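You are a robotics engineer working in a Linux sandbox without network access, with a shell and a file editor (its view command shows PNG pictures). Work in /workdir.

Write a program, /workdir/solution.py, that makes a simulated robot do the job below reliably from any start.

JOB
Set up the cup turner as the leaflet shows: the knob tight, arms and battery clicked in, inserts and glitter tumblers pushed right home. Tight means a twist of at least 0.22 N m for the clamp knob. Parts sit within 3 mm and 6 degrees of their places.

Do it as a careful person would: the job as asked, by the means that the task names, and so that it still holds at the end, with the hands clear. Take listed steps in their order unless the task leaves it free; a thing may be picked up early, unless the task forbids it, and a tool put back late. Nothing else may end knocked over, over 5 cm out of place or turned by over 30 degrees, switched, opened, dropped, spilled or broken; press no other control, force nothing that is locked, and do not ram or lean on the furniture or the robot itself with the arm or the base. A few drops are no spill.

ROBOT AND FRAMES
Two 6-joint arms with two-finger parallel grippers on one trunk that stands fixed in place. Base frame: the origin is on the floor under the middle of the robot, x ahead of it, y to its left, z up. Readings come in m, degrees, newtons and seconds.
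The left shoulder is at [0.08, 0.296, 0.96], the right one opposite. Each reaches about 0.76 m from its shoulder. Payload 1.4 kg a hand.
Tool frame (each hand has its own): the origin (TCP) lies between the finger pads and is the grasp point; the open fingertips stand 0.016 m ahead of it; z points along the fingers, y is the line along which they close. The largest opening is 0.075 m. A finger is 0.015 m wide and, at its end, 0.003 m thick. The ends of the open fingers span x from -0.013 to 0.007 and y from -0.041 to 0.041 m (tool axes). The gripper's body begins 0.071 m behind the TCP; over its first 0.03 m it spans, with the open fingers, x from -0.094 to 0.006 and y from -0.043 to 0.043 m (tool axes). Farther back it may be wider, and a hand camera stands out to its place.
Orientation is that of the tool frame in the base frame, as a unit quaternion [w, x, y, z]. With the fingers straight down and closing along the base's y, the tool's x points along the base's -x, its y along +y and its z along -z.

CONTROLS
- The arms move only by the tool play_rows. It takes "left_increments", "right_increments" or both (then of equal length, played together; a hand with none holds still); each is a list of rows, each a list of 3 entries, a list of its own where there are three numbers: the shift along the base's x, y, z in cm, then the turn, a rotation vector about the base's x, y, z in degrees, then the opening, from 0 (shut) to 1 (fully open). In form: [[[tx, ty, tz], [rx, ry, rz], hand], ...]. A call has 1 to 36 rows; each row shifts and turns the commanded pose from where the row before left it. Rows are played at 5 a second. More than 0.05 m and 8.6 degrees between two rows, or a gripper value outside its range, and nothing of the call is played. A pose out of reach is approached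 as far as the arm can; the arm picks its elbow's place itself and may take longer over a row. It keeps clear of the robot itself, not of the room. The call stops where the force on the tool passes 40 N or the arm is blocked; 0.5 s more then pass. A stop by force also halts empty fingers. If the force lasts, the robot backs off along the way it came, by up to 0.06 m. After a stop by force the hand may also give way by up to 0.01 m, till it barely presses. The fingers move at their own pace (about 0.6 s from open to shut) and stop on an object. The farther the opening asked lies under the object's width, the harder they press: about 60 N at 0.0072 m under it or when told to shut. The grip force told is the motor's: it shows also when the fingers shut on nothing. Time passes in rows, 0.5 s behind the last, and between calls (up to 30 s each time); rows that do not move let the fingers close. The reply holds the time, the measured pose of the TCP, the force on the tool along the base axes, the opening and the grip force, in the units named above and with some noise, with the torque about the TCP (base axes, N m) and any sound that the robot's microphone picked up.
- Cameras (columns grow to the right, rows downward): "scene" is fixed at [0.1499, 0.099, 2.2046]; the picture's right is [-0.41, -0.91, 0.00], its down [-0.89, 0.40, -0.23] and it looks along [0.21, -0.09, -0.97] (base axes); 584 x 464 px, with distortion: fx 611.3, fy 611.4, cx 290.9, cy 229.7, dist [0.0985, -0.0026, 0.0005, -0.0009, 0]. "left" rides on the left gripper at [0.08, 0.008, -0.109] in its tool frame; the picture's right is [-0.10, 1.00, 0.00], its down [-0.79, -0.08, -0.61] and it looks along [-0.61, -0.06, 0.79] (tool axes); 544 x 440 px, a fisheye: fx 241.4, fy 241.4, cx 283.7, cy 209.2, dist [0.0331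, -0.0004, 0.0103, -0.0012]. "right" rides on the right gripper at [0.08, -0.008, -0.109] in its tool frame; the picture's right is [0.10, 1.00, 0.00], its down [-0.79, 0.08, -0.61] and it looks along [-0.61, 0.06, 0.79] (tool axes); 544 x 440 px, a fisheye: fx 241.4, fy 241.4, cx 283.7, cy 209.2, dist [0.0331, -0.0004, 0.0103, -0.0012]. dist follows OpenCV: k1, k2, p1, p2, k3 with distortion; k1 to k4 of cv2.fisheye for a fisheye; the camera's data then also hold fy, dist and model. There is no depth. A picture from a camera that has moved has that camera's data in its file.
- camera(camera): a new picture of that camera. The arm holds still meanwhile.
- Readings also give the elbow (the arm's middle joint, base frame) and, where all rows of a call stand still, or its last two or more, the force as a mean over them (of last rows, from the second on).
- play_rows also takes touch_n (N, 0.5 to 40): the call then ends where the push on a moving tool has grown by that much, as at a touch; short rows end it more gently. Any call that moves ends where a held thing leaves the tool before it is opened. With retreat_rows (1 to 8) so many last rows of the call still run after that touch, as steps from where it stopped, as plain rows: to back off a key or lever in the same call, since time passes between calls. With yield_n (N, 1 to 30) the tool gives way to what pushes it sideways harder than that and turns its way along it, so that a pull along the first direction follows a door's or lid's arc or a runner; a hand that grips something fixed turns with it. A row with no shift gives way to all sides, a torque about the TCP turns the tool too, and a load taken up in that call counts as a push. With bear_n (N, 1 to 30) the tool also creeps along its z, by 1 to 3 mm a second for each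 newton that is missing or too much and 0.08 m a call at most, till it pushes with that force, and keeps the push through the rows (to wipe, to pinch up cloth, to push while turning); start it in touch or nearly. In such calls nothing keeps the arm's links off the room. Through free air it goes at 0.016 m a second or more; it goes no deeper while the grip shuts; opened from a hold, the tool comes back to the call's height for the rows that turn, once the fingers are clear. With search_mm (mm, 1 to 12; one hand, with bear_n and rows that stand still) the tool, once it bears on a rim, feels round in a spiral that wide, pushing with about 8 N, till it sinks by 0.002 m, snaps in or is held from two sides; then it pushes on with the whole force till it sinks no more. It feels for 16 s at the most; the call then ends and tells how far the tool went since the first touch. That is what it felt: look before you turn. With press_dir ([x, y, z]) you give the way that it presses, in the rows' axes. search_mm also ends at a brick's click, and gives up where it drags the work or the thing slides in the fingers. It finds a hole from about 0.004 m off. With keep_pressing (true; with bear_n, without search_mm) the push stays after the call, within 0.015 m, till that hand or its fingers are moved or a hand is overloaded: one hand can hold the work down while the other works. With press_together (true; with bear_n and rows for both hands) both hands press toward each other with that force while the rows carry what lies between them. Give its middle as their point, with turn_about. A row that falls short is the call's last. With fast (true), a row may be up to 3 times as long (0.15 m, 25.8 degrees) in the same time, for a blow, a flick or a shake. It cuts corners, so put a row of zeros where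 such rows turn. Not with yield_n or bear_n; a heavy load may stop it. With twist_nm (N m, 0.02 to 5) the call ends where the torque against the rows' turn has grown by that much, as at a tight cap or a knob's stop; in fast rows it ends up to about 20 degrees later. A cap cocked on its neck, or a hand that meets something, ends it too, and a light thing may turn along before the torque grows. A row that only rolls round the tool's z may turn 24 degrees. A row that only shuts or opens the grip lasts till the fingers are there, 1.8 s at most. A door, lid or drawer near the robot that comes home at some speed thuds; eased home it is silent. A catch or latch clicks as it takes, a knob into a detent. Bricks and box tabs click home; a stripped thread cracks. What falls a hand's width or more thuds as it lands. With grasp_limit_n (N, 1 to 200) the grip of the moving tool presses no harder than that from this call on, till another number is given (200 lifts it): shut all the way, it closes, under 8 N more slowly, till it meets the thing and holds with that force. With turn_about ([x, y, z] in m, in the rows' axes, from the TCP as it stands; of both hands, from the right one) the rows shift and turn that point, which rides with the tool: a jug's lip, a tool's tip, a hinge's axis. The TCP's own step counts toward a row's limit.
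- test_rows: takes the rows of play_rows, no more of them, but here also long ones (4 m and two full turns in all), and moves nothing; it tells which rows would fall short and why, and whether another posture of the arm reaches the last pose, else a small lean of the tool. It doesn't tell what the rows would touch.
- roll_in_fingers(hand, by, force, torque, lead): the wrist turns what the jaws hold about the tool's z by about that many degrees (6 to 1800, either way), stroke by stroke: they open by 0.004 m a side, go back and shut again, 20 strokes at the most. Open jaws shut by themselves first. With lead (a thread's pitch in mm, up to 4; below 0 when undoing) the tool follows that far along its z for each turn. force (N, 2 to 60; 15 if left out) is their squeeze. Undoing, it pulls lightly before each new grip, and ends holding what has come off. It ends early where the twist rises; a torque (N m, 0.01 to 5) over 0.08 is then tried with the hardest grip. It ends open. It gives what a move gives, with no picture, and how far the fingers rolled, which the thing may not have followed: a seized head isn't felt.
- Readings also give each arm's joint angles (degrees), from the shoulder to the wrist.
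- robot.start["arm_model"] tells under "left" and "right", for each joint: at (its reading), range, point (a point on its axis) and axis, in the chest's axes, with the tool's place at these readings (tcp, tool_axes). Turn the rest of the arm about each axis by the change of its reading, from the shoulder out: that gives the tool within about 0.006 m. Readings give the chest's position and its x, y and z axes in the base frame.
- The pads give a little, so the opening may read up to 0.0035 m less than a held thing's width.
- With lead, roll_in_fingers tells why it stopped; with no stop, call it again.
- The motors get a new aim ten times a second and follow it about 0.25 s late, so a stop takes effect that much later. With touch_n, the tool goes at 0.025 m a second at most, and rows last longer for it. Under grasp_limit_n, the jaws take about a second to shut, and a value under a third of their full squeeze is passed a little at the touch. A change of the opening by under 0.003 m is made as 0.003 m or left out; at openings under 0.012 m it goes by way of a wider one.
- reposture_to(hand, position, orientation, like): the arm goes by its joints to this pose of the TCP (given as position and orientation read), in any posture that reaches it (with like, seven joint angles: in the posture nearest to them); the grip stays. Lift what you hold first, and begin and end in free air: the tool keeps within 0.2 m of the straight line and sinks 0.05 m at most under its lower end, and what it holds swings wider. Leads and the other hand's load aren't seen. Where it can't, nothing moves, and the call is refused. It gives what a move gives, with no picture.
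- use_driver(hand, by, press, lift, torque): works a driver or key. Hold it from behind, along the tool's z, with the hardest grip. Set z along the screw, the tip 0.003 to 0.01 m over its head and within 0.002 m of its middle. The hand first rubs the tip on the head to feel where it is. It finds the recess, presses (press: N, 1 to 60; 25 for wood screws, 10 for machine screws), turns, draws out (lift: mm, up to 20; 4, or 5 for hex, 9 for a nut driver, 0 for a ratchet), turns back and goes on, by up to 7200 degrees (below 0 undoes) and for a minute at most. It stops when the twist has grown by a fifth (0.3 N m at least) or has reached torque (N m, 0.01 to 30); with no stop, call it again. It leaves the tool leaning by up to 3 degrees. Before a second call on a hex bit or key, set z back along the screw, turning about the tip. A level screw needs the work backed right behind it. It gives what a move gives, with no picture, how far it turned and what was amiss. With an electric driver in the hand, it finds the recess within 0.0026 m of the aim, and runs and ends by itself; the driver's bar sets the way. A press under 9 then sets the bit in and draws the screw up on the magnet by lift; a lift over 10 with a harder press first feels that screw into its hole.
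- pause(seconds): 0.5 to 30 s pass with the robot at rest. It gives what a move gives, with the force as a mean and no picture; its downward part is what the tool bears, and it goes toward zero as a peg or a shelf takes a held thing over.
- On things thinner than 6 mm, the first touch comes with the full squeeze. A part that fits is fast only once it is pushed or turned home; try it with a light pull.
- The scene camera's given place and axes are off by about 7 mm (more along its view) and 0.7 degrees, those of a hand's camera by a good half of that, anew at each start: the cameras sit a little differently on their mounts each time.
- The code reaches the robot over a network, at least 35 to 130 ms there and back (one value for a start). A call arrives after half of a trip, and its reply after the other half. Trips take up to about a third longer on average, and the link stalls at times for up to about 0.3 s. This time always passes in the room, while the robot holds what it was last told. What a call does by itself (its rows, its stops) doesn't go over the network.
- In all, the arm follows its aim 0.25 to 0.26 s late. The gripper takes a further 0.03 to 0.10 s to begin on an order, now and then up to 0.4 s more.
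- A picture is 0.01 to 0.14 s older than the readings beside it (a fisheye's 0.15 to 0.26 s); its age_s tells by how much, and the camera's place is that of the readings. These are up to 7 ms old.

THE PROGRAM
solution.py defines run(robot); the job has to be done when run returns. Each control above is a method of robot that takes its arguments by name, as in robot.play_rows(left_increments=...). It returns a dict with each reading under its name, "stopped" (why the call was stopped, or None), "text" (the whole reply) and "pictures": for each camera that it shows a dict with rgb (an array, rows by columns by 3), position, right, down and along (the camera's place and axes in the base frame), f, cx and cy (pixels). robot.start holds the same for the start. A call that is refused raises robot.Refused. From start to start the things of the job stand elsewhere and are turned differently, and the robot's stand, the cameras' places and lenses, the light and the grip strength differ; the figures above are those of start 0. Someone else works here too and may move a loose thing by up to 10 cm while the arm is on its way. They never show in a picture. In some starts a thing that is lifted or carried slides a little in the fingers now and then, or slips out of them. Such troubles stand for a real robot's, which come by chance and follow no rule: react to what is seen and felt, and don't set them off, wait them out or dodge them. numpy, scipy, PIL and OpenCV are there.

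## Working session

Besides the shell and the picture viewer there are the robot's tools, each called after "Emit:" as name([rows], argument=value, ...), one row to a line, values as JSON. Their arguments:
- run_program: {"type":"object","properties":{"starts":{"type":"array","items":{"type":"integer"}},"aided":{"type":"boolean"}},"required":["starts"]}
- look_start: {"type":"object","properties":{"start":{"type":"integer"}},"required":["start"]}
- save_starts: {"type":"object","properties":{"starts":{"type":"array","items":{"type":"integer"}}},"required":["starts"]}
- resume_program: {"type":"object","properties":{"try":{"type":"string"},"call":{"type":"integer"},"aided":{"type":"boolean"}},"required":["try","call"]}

Start 0 reads:
t: 0.0
left_position: [0.3185, 0.2332, 0.9747]
left_orientation: [-0.002, 0.001, 1.0, 0.002]
left_ft_force: [-0.9, -0.7, 0.1]
left_torque: [0.0, -0.01, 0.01]
left_width: 0.075
left_grip_force: 0.1
left_joint angles: [12.5, 8.4, 0.0, 96.8, 75.0, 90.1, 12.4]
left_elbow: [0.1171, 0.2868, 1.221]
right_position: [0.2823, -0.4336, 0.9742]
right_orientation: [-0.001, 0.001, 1.0, -0.003]
right_ft_force: [1.3, -1.2, 0.4]
right_torque: [0.0, -0.01, 0.0]
right_width: 0.075
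right_grip_force: 0.0
right_joint angles: [-26.5, 5.6, 0.0, 100.1, 74.3, 90.3, -26.3]
right_elbow: [0.1009, -0.32, 1.223]
chest position: [0.0, -0.0, 0.9599]
chest axes: [[1.0, 0.0, 0.0], [0.0, 1.0, 0.0], [0.0, 0.0, 1.0]]
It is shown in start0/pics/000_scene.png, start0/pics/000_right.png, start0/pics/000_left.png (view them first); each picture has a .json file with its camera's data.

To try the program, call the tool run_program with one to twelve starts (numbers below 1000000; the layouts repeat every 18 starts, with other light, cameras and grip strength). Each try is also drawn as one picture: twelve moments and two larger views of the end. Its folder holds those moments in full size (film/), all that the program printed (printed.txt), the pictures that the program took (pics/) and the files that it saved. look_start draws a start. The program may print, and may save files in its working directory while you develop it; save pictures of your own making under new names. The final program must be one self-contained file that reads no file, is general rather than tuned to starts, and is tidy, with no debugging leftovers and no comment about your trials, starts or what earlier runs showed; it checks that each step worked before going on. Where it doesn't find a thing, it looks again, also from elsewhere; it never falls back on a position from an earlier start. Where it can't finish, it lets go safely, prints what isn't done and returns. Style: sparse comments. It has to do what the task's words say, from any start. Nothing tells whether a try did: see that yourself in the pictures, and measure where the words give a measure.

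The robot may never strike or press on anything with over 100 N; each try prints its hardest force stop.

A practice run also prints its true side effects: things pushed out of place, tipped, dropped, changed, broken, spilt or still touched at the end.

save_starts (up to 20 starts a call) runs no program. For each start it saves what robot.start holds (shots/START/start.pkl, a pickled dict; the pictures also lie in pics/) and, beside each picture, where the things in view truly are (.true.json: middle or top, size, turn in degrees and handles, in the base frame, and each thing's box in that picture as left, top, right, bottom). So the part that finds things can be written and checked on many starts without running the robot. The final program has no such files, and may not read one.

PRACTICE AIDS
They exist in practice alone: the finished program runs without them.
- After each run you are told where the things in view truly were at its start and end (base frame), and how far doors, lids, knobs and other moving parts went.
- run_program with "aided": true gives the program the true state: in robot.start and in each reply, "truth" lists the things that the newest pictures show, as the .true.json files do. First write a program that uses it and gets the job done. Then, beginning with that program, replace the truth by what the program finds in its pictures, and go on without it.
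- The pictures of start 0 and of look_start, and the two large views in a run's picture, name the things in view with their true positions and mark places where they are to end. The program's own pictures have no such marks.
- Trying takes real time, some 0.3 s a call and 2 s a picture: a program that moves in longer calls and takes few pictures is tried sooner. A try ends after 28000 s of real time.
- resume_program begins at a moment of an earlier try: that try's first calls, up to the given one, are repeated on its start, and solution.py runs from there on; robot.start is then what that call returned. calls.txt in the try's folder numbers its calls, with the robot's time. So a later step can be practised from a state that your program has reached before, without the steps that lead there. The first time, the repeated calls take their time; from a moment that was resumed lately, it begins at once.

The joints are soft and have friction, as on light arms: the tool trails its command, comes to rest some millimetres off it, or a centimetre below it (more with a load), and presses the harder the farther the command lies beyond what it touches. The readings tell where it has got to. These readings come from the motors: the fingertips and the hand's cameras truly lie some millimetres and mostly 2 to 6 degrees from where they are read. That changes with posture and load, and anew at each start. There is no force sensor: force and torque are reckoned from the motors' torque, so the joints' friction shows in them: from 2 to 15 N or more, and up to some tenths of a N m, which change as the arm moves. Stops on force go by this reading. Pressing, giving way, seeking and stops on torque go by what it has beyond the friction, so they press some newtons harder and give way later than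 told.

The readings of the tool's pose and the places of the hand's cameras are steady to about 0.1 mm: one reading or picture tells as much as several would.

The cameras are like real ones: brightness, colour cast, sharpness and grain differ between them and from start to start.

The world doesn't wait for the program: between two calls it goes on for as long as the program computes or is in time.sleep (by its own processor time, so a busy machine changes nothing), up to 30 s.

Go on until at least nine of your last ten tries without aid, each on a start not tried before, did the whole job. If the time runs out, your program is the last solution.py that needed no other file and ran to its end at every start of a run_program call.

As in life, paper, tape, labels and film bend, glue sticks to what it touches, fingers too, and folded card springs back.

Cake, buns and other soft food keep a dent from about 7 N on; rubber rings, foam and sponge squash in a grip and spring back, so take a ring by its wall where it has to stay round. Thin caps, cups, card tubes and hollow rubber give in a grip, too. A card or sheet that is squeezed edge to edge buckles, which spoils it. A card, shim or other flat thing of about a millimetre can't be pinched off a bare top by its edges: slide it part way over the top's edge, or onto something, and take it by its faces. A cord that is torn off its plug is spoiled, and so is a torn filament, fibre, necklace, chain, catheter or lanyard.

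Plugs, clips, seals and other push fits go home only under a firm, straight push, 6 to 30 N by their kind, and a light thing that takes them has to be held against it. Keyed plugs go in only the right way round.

```bash
cd /workdir; ls -laR . | head -60; cat start0/pics/*.json; nproc; free -g; python3 -c "import cv2,scipy,numpy;print(cv2.__version__,scipy.__version__,numpy.__version__)"; pip list 2>/dev/null
```

```text
.:
total 16
drwxr-xr-x  4 agent agent 4096 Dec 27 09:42 .
drwxr-xr-x 22 root  root  4096 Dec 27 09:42 ..
drwxr-xr-x  2 agent agent 4096 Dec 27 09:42 pics
drwxr-xr-x  3 agent agent 4096 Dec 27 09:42 start0

./pics:
total 8
drwxr-xr-x 2 agent agent 4096 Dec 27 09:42 .
drwxr-xr-x 4 agent agent 4096 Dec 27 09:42 ..

./start0:
total 12
drwxr-xr-x 3 agent agent 4096 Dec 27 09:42 .
drwxr-xr-x 4 agent agent 4096 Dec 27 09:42 ..
drwxr-xr-x 2 agent agent 4096 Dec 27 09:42 pics

./start0/pics:
total 1204
drwxr-xr-x 2 agent agent   4096 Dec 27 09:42 .
drwxr-xr-x 3 agent agent   4096 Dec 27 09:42 ..
-rw-r--r-- 1 agent agent    273 Jan  1  1970 000_left.json
-rw-r--r-- 1 agent agent 373092 Jan  1  1970 000_left.png
-rw-r--r-- 1 agent agent    277 Jan  1  1970 000_right.json
-rw-r--r-- 1 agent agent 355433 Jan  1  1970 000_right.png
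-rw-r--r-- 1 agent agent    275 Jan  1  1970 000_scene.json
-rw-r--r-- 1 agent agent 476013 Jan  1  1970 000_scene.png
{"position": [0.2383, 0.2414, 1.0849], "right": [0.0989, 0.995, 0.001], "down": [0.7892, -0.0791, 0.609], "along": [0.6061, -0.0595, -0.7932], "f": 241.4, "cx": 283.7, "cy": 209.2, "fy": 241.4, "dist": [0.0331, -0.0004, 0.0103, -0.0012], "model": "fisheye", "age_s": 0.234}{"position": [0.2027, -0.4411, 1.0835], "right": [-0.0955, 0.9954, -0.0074], "down": [0.7881, 0.0802, 0.6104], "along": [0.6081, 0.0525, -0.7921], "f": 241.4, "cx": 283.7, "cy": 209.2, "fy": 241.4, "dist": [0.0331, -0.0004, 0.0103, -0.0012], "model": "fisheye", "age_s": 0.204}{"position": [0.1499, 0.099, 2.2046], "right": [-0.4104, -0.9119, 0.0], "down": [-0.8882, 0.3998, -0.2266], "along": [0.2067, -0.093, -0.974], "f": 611.3, "cx": 290.9, "cy": 229.7, "fy": 611.4, "dist": [0.0985, -0.0026, 0.0005, -0.0009, 0], "model": "radial", "age_s": 0.121}2
               total        used        free      shared  buff/cache   available
Mem:               3           0           3           0           0           3
Swap:              0           0           0
4.12.0 1.16.1 2.3.5
```

View /workdir/start0/pics/000_scene.png

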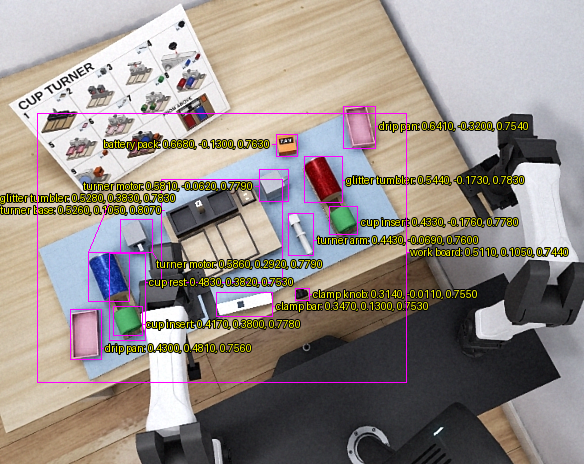

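View /workdir/start0/pics/000_left.png

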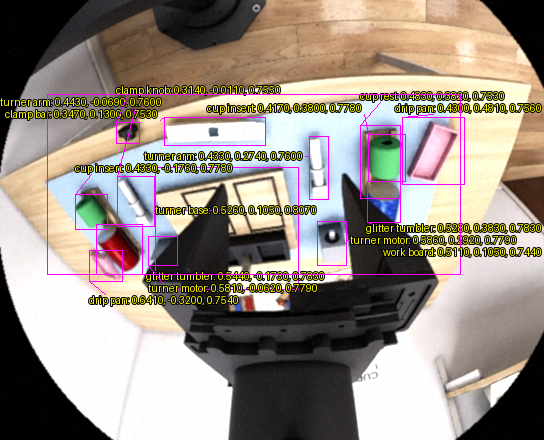

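View /workdir/start0/pics/000_right.png

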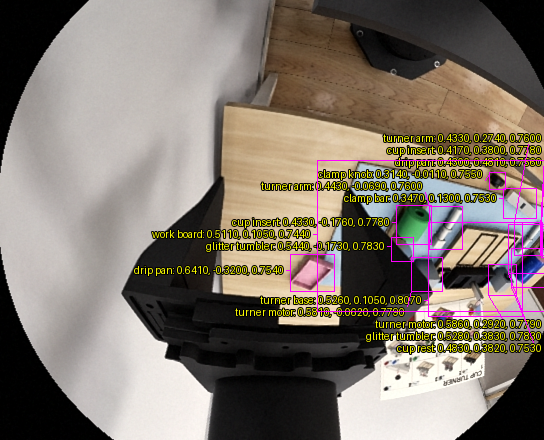

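Emit:
save_starts(starts=[0,1,2,3,4,5,6,7,8,9,10,11,12,13,14,15,16,17])

```text
shots/0: start.pkl, pics/000_scene.true.json, pics/000_right.true.json, pics/000_left.true.json
shots/1: start.pkl, pics/000_scene.true.json, pics/000_right.true.json, pics/000_left.true.json
shots/2: start.pkl, pics/000_scene.true.json, pics/000_right.true.json, pics/000_left.true.json
shots/3: start.pkl, pics/000_scene.true.json, pics/000_right.true.json, pics/000_left.true.json
shots/4: start.pkl, pics/000_scene.true.json, pics/000_right.true.json, pics/000_left.true.json
shots/5: start.pkl, pics/000_scene.true.json, pics/000_right.true.json, pics/000_left.true.json
shots/6: start.pkl, pics/000_scene.true.json, pics/000_right.true.json, pics/000_left.true.json
shots/7: start.pkl, pics/000_scene.true.json, pics/000_right.true.json, pics/000_left.true.json
shots/8: start.pkl, pics/000_scene.true.json, pics/000_right.true.json, pics/000_left.true.json
shots/9: start.pkl, pics/000_scene.true.json, pics/000_right.true.json, pics/000_left.true.json
shots/10: start.pkl, pics/000_scene.true.json, pics/000_right.true.json, pics/000_left.true.json
shots/11: start.pkl, pics/000_scene.true.json, pics/000_right.true.json, pics/000_left.true.json
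shots/12: start.pkl, pics/000_scene.true.json, pics/000_right.true.json, pics/000_left.true.json
shots/13: start.pkl, pics/000_scene.true.json, pics/000_right.true.json, pics/000_left.true.json
shots/14: start.pkl, pics/000_scene.true.json, pics/000_right.true.json, pics/000_left.true.json
shots/15: start.pkl, pics/000_scene.true.json, pics/000_right.true.json, pics/000_left.true.json
shots/16: start.pkl, pics/000_scene.true.json, pics/000_right.true.json, pics/000_left.true.json
shots/17: start.pkl, pics/000_scene.true.json, pics/000_right.true.json, pics/000_left.true.json
```

```bash
cd /workdir; ls -R shots/0; cat shots/0/pics/000_scene.true.json; echo; python3 -c "
import pickle,pprint
s=pickle.load(open('shots/0/start.pkl','rb'))
for k,v in s.items():
    if k=='pictures':
        for c,p in v.items(): print(c,{a:(b if a!='rgb' else b.shape) for a,b in p.items()})
    else: print(k, v)
"
```

```text
shots/0:
pics
start.pkl

shots/0/pics:
000_left.json
000_left.png
000_left.true.json
000_right.json
000_right.png
000_right.true.json
000_scene.json
000_scene.png
000_scene.true.json
{"time_s": 0.0, "things": [{"name": "turner base", "centre": [0.526, 0.105, 0.807], "size": [0.236, 0.19, 0.118], "yaw": -88.0, "tilt": 0, "foot_top_z": [0.748, 0.866], "box": [161, 179, 282, 282]}, {"name": "turner motor", "centre": [0.586, 0.292, 0.779], "size": [0.046, 0.062, 0.068], "yaw": -88.0, "tilt": 90, "foot_top_z": [0.748, 0.81], "box": [120, 219, 152, 252]}, {"name": "drip pan", "centre": [0.43, 0.481, 0.756], "size": [0.058, 0.104, 0.017], "yaw": -107.0, "tilt": 0, "foot_top_z": [0.748, 0.765], "box": [70, 309, 101, 359]}, {"name": "cup insert", "centre": [0.417, 0.38, 0.778], "size": [0.05, 0.05, 0.052], "yaw": -88.0, "tilt": 90, "foot_top_z": [0.753, 0.803], "box": [113, 306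, 142, 335]}, {"name": "glitter tumbler", "centre": [0.544, -0.173, 0.783], "size": [0.058, 0.058, 0.1], "yaw": -88.0, "tilt": 90, "foot_top_z": [0.754, 0.812], "box": [304, 156, 342, 202]}, {"name": "turner motor", "centre": [0.581, -0.062, 0.779], "size": [0.046, 0.062, 0.068], "yaw": 2.0, "tilt": 90, "foot_top_z": [0.748, 0.81], "box": [259, 169, 288, 201]}, {"name": "drip pan", "centre": [0.641, -0.32, 0.754], "size": [0.058, 0.104, 0.017], "yaw": -104.0, "tilt": 8, "foot_top_z": [0.74, 0.768], "box": [343, 106, 375, 148]}, {"name": "cup insert", "centre": [0.433, -0.176, 0.778], "size": [0.05, 0.05, 0.052], "yaw": -88.0, "tilt": 90, "foot_top_z": [0.753, 0.803], "box": [329, 206, 357, 234]}, {"name": "glitter tumbler", "centre": [0.528, 0.383, 0.783], "size": [0.058, 0.058, 0.1], "yaw": -88.0, "tilt": 90, "foot_top_z": [0.754, 0.812], "box": [88, 252, 129, 301]}, {"name": "clamp bar", "centre": [0.347, 0.13, 0.753], "size": [0.15, 0.028, 0.01], "yaw": -100.0, "tilt": 0, "foot_top_z": [0.748, 0.758], "box": [216, 292, 272, 316]}, {"name": "turner arm", "centre": [0.433, 0.274, 0.76], "size": [0.024, 0.024, 0.105], "yaw": -88.0, "tilt": 90, "foot_top_z": [0.748, 0.772]}, {"name": "turner arm", "centre": [0.443, -0.069, 0.76], "size": [0.024, 0.024, 0.105], "yaw": -88.0, "tilt": 90, "foot_top_z": [0.748, 0.772], "box": [288, 213, 313, 255]}, {"name": "clamp knob", "centre": [0.314, -0.011, 0.755], "size": [0.034, 0.029, 0.021], "yaw": 86.0, "tilt": 90, "foot_top_z": [0.733, 0.777], "box": [295, 288, 309, 300]}, {"name": "battery pack", "centre": [0.668, -0.13, 0.763], "size": [0.03, 0.044, 0.042], "yaw": -9.0, "tilt": 90, "foot_top_z": [0.748, 0.778], "box": [276, 134, 297, 156]}, {"name": "cup rest", "centre": [0.483, 0.382, 0.753], "size": [0.056, 0.2, 0.011], "yaw":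 -88.0, "tilt": 0, "foot_top_z": [0.748, 0.759], "box": [109, 253, 145, 340]}, {"name": "work board", "centre": [0.511, 0.105, 0.744], "size": [0.82, 0.34, 0.008], "yaw": -88.0, "tilt": 0, "foot_top_z": [0.74, 0.748], "box": [37, 113, 406, 382]}]}
stopped None
text t: 0.0
left_position: [0.3185, 0.2332, 0.9747]
left_orientation: [-0.002, 0.001, 1.0, 0.002]
left_ft_force: [-0.9, -0.7, 0.1]
left_torque: [0.0, -0.01, 0.01]
left_width: 0.075
left_grip_force: 0.1
left_joint angles: [12.5, 8.4, 0.0, 96.8, 75.0, 90.1, 12.4]
left_elbow: [0.1171, 0.2868, 1.221]
right_position: [0.2823, -0.4336, 0.9742]
right_orientation: [-0.001, 0.001, 1.0, -0.003]
right_ft_force: [1.3, -1.2, 0.4]
right_torque: [0.0, -0.01, 0.0]
right_width: 0.075
right_grip_force: 0.0
right_joint angles: [-26.5, 5.6, 0.0, 100.1, 74.3, 90.3, -26.3]
right_elbow: [0.1009, -0.32, 1.223]
chest position: [0.0, -0.0, 0.9599]
chest axes: [[1.0, 0.0, 0.0], [0.0, 1.0, 0.0], [0.0, 0.0, 1.0]]
t 0.0
left_position [0.3185, 0.2332, 0.9747]
left_orientation [-0.002, 0.001, 1.0, 0.002]
left_ft_force [-0.9, -0.7, 0.1]
left_torque [0.0, -0.01, 0.01]
left_width 0.075
left_grip_force 0.1
left_joint angles [12.5, 8.4, 0.0, 96.8, 75.0, 90.1, 12.4]
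left_elbow [0.1171, 0.2868, 1.221]
right_position [0.2823, -0.4336, 0.9742]
right_orientation [-0.001, 0.001, 1.0, -0.003]
right_ft_force [1.3, -1.2, 0.4]
right_torque [0.0, -0.01, 0.0]
right_width 0.075
right_grip_force 0.0
right_joint angles [-26.5, 5.6, 0.0, 100.1, 74.3, 90.3, -26.3]
right_elbow [0.1009, -0.32, 1.223]
chest position [0.0, -0.0, 0.9599]
chest axes [[1.0, 0.0, 0.0], [0.0, 1.0, 0.0], [0.0, 0.0, 1.0]]
scene {'position': array([0.1499, 0.099 , 2.2046]), 'right': array([-0.4104, -0.9119,  0.    ]), 'down': array([-0.8882,  0.3998, -0.2266]), 'along': array([ 0.2067, -0.093 , -0.974 ]), 'f': 611.3, 'cx': 290.9, 'cy': 229.7, 'fy': 611.4, 'dist': array([ 0.0985, -0.0026,  0.0005, -0.0009,  0.    ]), 'model': 'radial', 'age_s': 0.121, 'rgb': (464, 584, 3)}
right {'position': array([ 0.2027, -0.4411,  1.0835]), 'right': array([-0.0955,  0.9954, -0.0074]), 'down': array([0.7881, 0.0802, 0.6104]), 'along': array([ 0.6081,  0.0525, -0.7921]), 'f': 241.4, 'cx': 283.7, 'cy': 209.2, 'fy': 241.4, 'dist': array([ 0.0331, -0.0004,  0.0103, -0.0012]), 'model': 'fisheye', 'age_s': 0.204, 'rgb': (440, 544, 3)}
left {'position': array([0.2383, 0.2414, 1.0849]), 'right': array([0.0989, 0.995 , 0.001 ]), 'down': array([ 0.7892, -0.0791,  0.609 ]), 'along': array([ 0.6061, -0.0595, -0.7932]), 'f': 241.4, 'cx': 283.7, 'cy': 209.2, 'fy': 241.4, 'dist': array([ 0.0331, -0.0004,  0.0103, -0.0012]), 'model': 'fisheye', 'age_s': 0.234, 'rgb': (440, 544, 3)}
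arm_model {'left': {'at': [12.53, 8.4, 0.0, 96.8, 75.04, 90.1, 12.42], 'range': [[-148.0, 173.0], [-88.0, 118.0], [0.0, 0.0], [2.0, 175.0], [-88.0, 88.0], [2.0, 178.0], [-118.0, 118.0]], 'point': [[0.06, 0.3, -0.0409], [0.0795, 0.2956, 0.0], [0.0795, 0.2956, 0.0], [0.1172, 0.2873, 0.2612], [0.3633, 0.2325, 0.2548], [0.4016, 0.2241, 0.1806], [0.3629, 0.2327, 0.1455]], 'axis': [[0.0, 0.0, -1.0], [0.217, 0.9762, 0.0], [0.0, 0.0, 0.0], [0.217, 0.9762, 0.0], [0.217, 0.9762, 0.0], [0.9762, -0.217, -0.0044], [0.0039, -0.0027, 1.0]], 'slides': [False, False, False, False, False, False, False], 'tcp': [0.3184, 0.2332, 0.0147], 'tool_axes': [[-1.0, 0.0019, 0.0039], [0.002, 1.0, 0.0027], [-0.0039, 0.0027, -1.0]]}, 'right': {'at': [-26.49, 5.56, 0.0, 100.07, 74.29, 90.35, -26.34], 'range': [[-148.0, 173.0], [-88.0, 118.0], [0.0, 0.0], [2.0, 175.0], [-88.0, 88.0], [2.0, 178.0], [-118.0, 118.0]], 'point': [[0.06, -0.3, -0.0409], [0.0779, -0.3089, 0.0], [0.0779, -0.3089, 0.0], [0.1008, -0.3203, 0.2628], [0.3265, -0.4327, 0.2545], [0.3619, -0.4504, 0.1805], [0.3265, -0.433, 0.1452]], 'axis': [[0.0, 0.0, 1.0], [0.446, 0.895, 0.0], [0.0, 0.0, 0.0], [0.446, 0.895, 0.0], [0.446, 0.895, 0.0], [-0.895, 0.446, -0.0012], [-0.0016, -0.006, -1.0]], 'slides': [False, False, False, False, False, False, False], 'tcp': [0.2823, -0.4337, 0.0143], 'tool_axes': [[-1.0, 0.0026, 0.0016], [0.0026, 1.0, -0.006], [-0.0016, -0.006, -1.0]]}}
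```

```bash
cd /workdir; mkdir -p tmp; python3 -c "
import cv2,numpy as np
ims=[cv2.imread(f'shots/{i}/pics/000_scene.png') for i in range(18)]
print([i.shape for i in ims])
ims=[cv2.resize(i,(584,464)) for i in ims]
for k in range(3):
    g=np.vstack([np.hstack(ims[k*6+r*3:k*6+r*3+3]) for r in range(2)])
    cv2.imwrite(f'tmp/g{k}.png',g)
im=cv2.imread('shots/0/pics/000_scene.png')
cv2.imwrite('tmp/a.png',cv2.resize(im[0:200,0:240],None,fx=5,fy=5,interpolation=cv2.INTER_CUBIC))
"
```

```text
[(464, 584, 3), (464, 584, 3), (464, 584, 3), (464, 584, 3), (464, 584, 3), (464, 584, 3), (464, 584, 3), (464, 584, 3), (464, 584, 3), (464, 584, 3), (464, 584, 3), (464, 584, 3), (464, 584, 3), (464, 584, 3), (464, 584, 3), (464, 584, 3), (464, 584, 3), (464, 584, 3)]
```

View /workdir/tmp/g0.png

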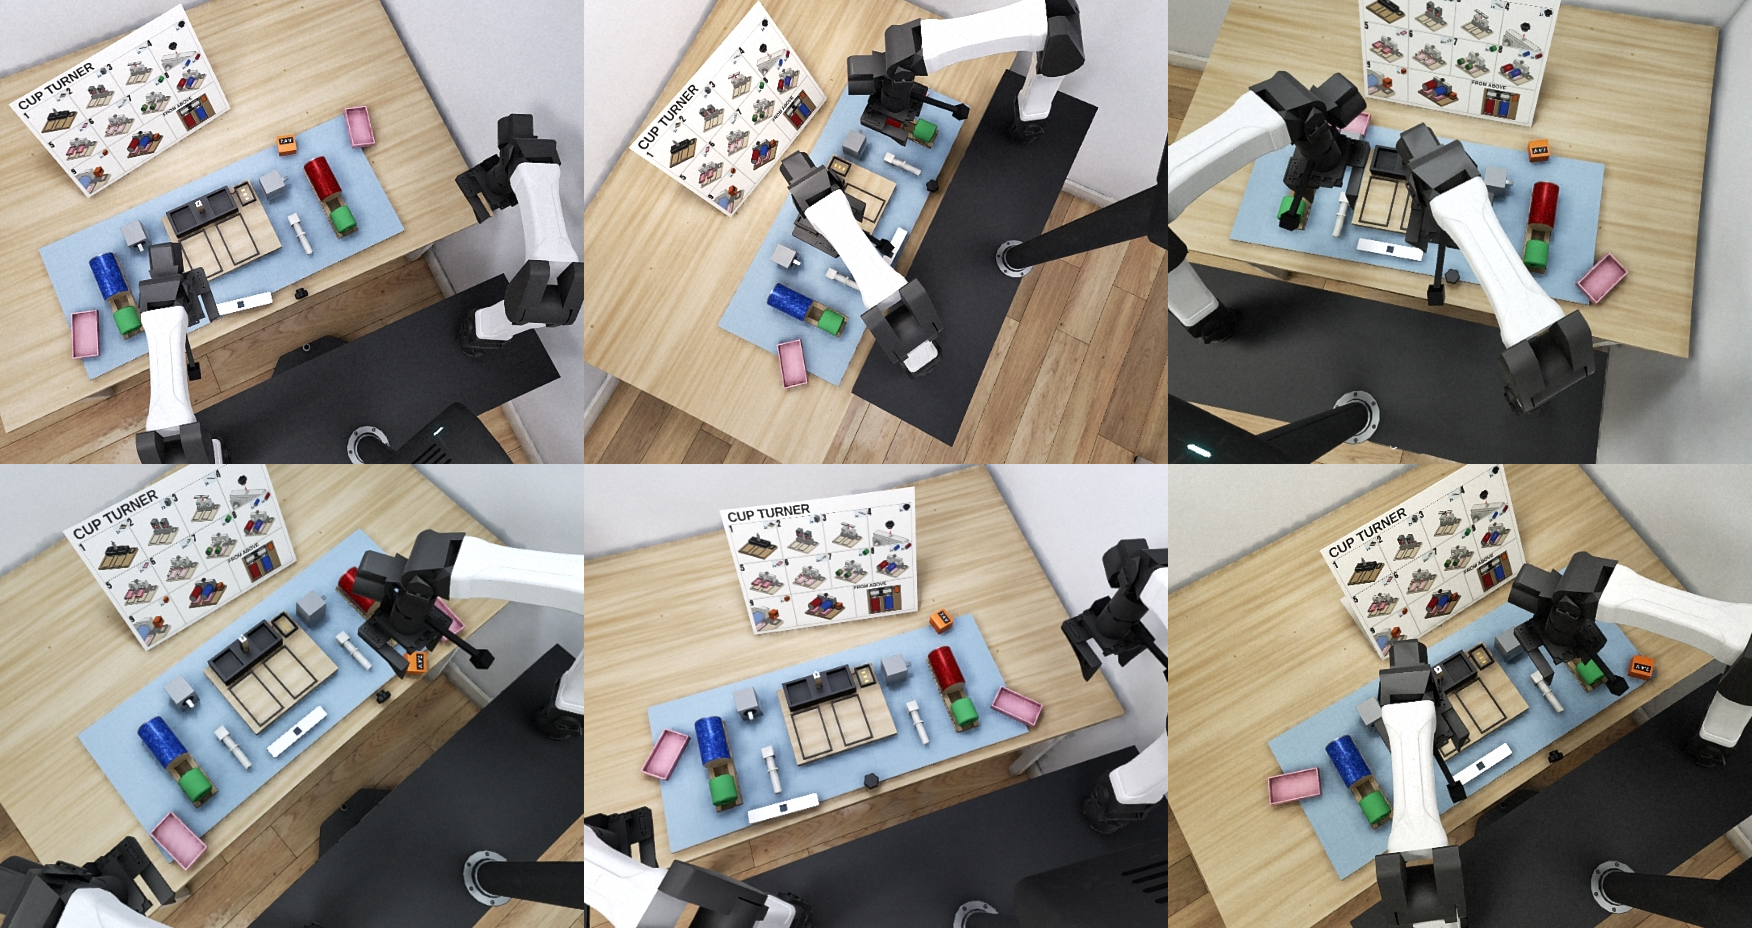

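View /workdir/tmp/a.png

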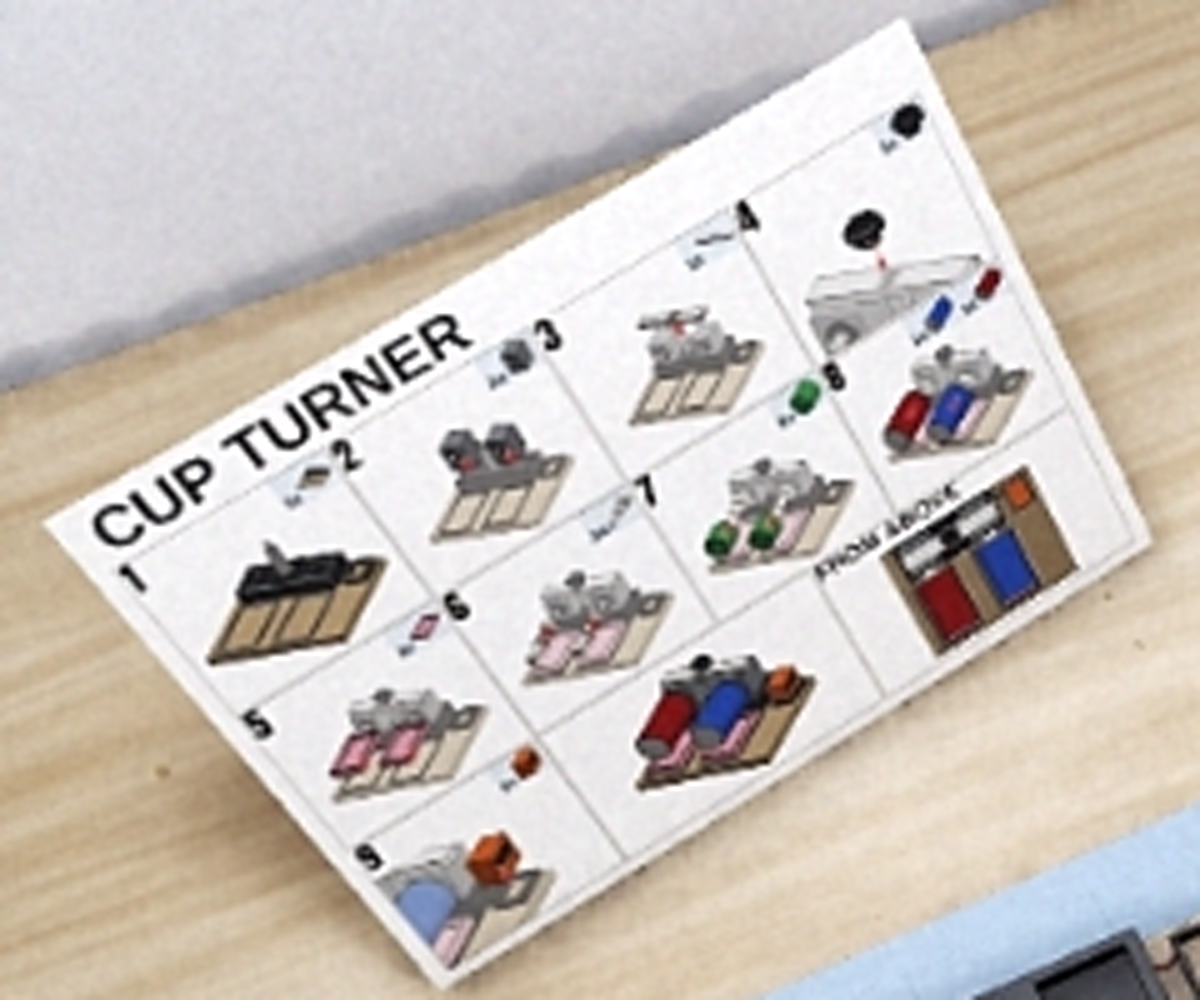

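View /workdir/tmp/g1.png

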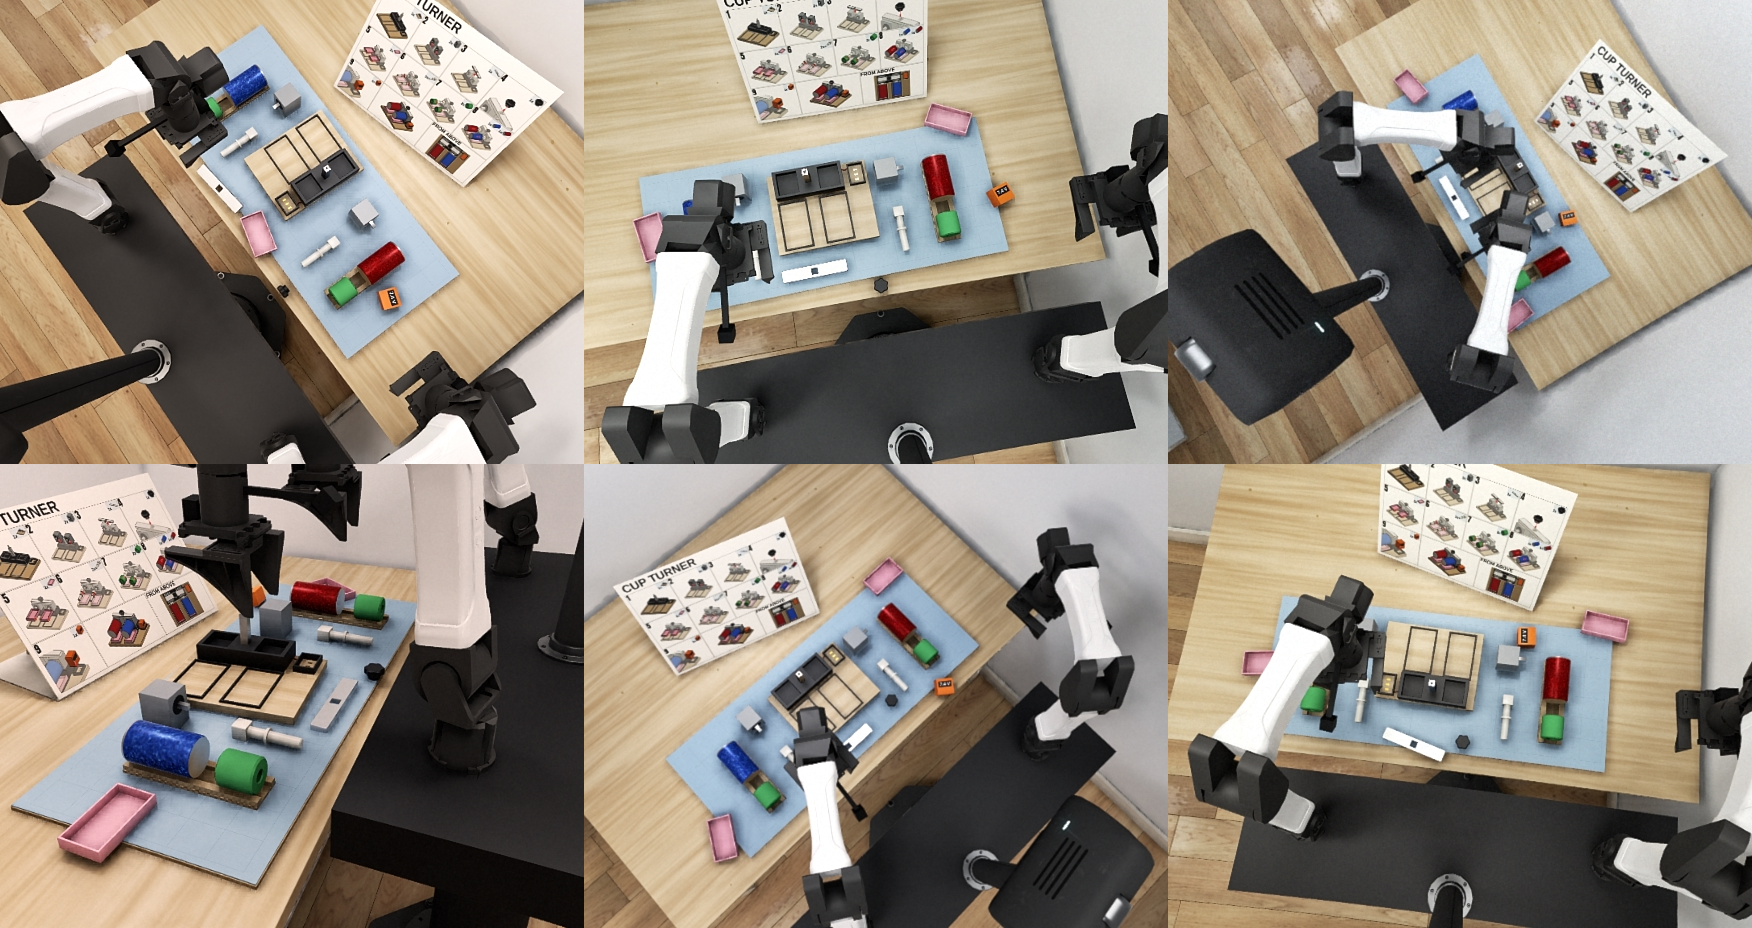

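View /workdir/tmp/g2.png

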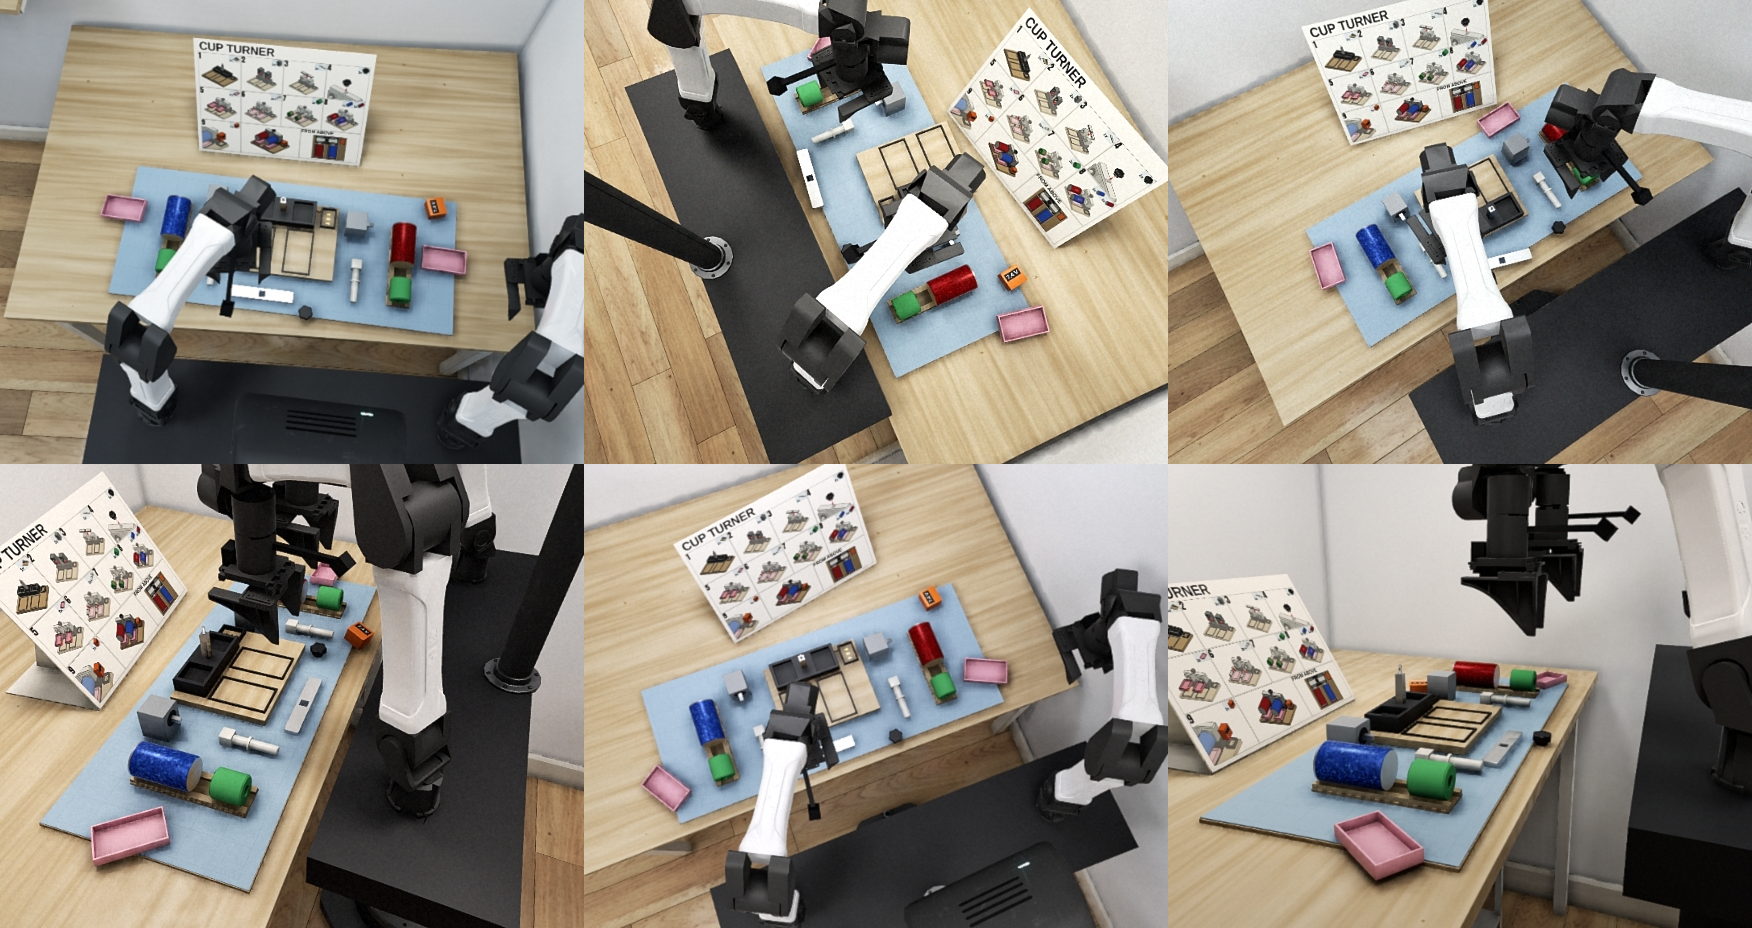

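```bash
cd /workdir; python3 -c "
import json,pickle,numpy as np
for i in range(18):
    th={}
    allt=[]
    for c in ['scene','left','right']:
        for t in json.load(open(f'shots/{i}/pics/000_{c}.true.json'))['things']:
            k=(t['name'],tuple(t['centre']))
            if k not in th: th[k]=t
    b=[t for k,t in th.items() if k[0]=='turner base']
    s=pickle.load(open(f'shots/{i}/start.pkl','rb'))
    print('start',i,'base',b[0]['centre'] if b else None,b[0]['yaw'] if b else None, 'L',s['left_position'],'R',s['right_position'],'cam',s['scene']['position'], 'chest',s['chest position'])
    if i<18 and b:
        c=np.array(b[0]['centre']);a=np.radians(b[0]['yaw']+90)
        R=np.array([[np.cos(a),np.sin(a)],[-np.sin(a),np.cos(a)]])
        out=[]
        for k,t in sorted(th.items()):
            if k[0] in('turner base','work board','cup rest'): continue
            p=R@(np.array(t['centre'][:2])-c[:2])
            if i>2 and k[0] in ('cup insert','glitter tumbler','turner arm'): continue
            out.append('%s(%.0f,%.0f,%.0f y%d t%d)'%(k[0].split()[-1],p[0]*1000,p[1]*1000,1000*(t['centre'][2]-b[0]['foot_top_z'][0]),(t['yaw']-b[0]['yaw']+180)%360-180,t['tilt']))
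        print('   ',' '.join(out))
"
```

```text
Traceback (most recent call last):
  File "<string>", line 12, in <module>
    print('start',i,'base',b[0]['centre'] if b else None,b[0]['yaw'] if b else None, 'L',s['left_position'],'R',s['right_position'],'cam',s['scene']['position'], 'chest',s['chest position'])
                                                                                                                                          ~^^^^^^^^^
KeyError: 'scene'
```

```bash
cd /workdir; cat > tmp/tab.py <<'E'
import json,pickle,numpy as np
for i in range(18):
    th={}
    for c in ['scene','left','right']:
        for t in json.load(open(f'shots/{i}/pics/000_{c}.true.json'))['things']:
            k=(t['name'],tuple(t['centre']))
            if k not in th: th[k]=t
    b=[t for k,t in th.items() if k[0]=='turner base']
    w=[t for k,t in th.items() if k[0]=='work board']
    s=pickle.load(open(f'shots/{i}/start.pkl','rb'))
    print('start',i,'board',w[0]['centre'],w[0]['yaw'],'base',b[0]['centre'] if b else None,b[0]['yaw'] if b else None, 'L',s['left_position'],'R',s['right_position'],'cam',s['pictures']['scene']['position'], 'chest',s['chest position'])
    c=np.array(w[0]['centre']);a=np.radians(w[0]['yaw']+90)
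    R=np.array([[np.cos(a),np.sin(a)],[-np.sin(a),np.cos(a)]])
    out=[]
    for k,t in sorted(th.items()):
        if k[0] in('work board',): continue
        p=R@(np.array(t['centre'][:2])-c[:2])
        if i>3 and k[0] in ('cup insert','glitter tumbler','cup rest'): continue
        out.append('%s(%.0f,%.0f,%.0f y%d t%d)'%(k[0].split()[-1],p[0]*1000,p[1]*1000,1000*(t['centre'][2]-w[0]['foot_top_z'][1]),(t['yaw']-w[0]['yaw']+180)%360-180,t['tilt']))
    print('   ',' '.join(out))
E
python3 tmp/tab.py
```

```text
start 0 board [0.511, 0.105, 0.744] -88.0 base [0.526, 0.105, 0.807] -88.0 L [0.3185, 0.2332, 0.9747] R [0.2823, -0.4336, 0.9742] cam [0.1499 0.099  2.2046] chest [0.0, -0.0, 0.9599]
    pack(149,-240,15 y79 t90) bar(-163,31,5 y-12 t0) knob(-201,-109,7 y174 t90) insert(-84,278,30 y0 t90) insert(-88,-278,30 y0 t90) rest(-18,278,5 y0 t0) pan(-68,379,8 y-19 t0) pan(115,-429,6 y-16 t8) tumbler(27,277,35 y0 t90) tumbler(23,-279,35 y0 t90) arm(-72,172,12 y0 t90) arm(-74,-172,12 y0 t90) base(15,-1,59 y0 t0) motor(64,-169,31 y90 t90) motor(81,184,31 y0 t90)
start 1 board [0.367, 0.047, 0.744] -90.0 base [0.382, 0.047, 0.807] -90.0 L [0.3089, 0.1298, 0.9744] R [0.302, -0.1417, 0.9748] cam [0.1939 0.2452 1.8679] chest [-0.0001, -0.0001, 0.9602]
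    pack(135,-376,15 y99 t90) bar(-146,60,5 y178 t0) knob(-167,-154,10 y-115 t0) insert(-89,277,30 y0 t90) insert(-84,-279,30 y0 t90) rest(-18,-278,5 y0 t0) pan(-48,407,8 y128 t0) pan(10,-373,8 y-14 t0) tumbler(22,278,35 y0 t90) tumbler(27,-278,35 y0 t90) arm(-74,171,12 y0 t90) arm(-71,-172,12 y0 t90) base(15,0,59 y0 t0) motor(66,-168,31 y90 t90) motor(79,186,31 y0 t90)
start 2 board [0.421, 0.0, 0.744] -88.0 base [0.427, 0.028, 0.807] -88.0 L [0.3129, 0.1163, 0.9757] R [0.2508, -0.1103, 1.0254] cam [ 0.08   -0.1687  1.7894] chest [-0.0, -0.0001, 0.96]
    pack(166,-250,15 y98 t90) bar(-129,47,5 y0 t0) knob(-167,-103,10 y-93 t0) insert(-84,279,30 y0 t90) insert(-88,-277,30 y0 t90) rest(-18,279,5 y0 t0) pan(-110,-426,6 y-38 t7) pan(166,219,8 y-93 t0) tumbler(27,278,35 y0 t90) tumbler(23,-278,35 y0 t90) arm(-71,173,12 y0 t90) arm(-74,-171,12 y0 t90) base(7,28,59 y0 t0) motor(64,-169,31 y90 t90) motor(83,185,31 y0 t90)
start 3 board [0.513, 0.016, 0.744] -91.0 base [0.528, 0.016, 0.807] -91.0 L [0.2651, 0.4527, 1.0092] R [0.3033, -0.1418, 0.9746] cam [0.1873 0.2398 1.7939] chest [0.0, -0.0001, 0.96]
    pack(-178,-256,13 y-90 t98) bar(-130,45,5 y0 t0) knob(-188,-151,7 y173 t90) insert(-85,-279,30 y0 t90) insert(-87,278,30 y0 t90) rest(-19,-278,5 y0 t0) pan(-149,367,8 y-172 t0) pan(-133,-378,8 y-4 t0) tumbler(26,-278,35 y0 t90) tumbler(24,278,35 y0 t90) arm(-72,-172,12 y0 t90) arm(-73,172,12 y0 t90) base(15,0,59 y0 t0) motor(66,-169,31 y90 t90) motor(81,185,31 y0 t90)Traceback (most recent call last):
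  File "/workdir/tmp/tab.py", line 11, in <module>
    print('start',i,'board',w[0]['centre'],w[0]['yaw'],'base',b[0]['centre'] if b else None,b[0]['yaw'] if b else None, 'L',s['left_position'],'R',s['right_position'],'cam',s['pictures']['scene']['position'], 'chest',s['chest position'])
                            ~^^^
IndexError: list index out of range
```

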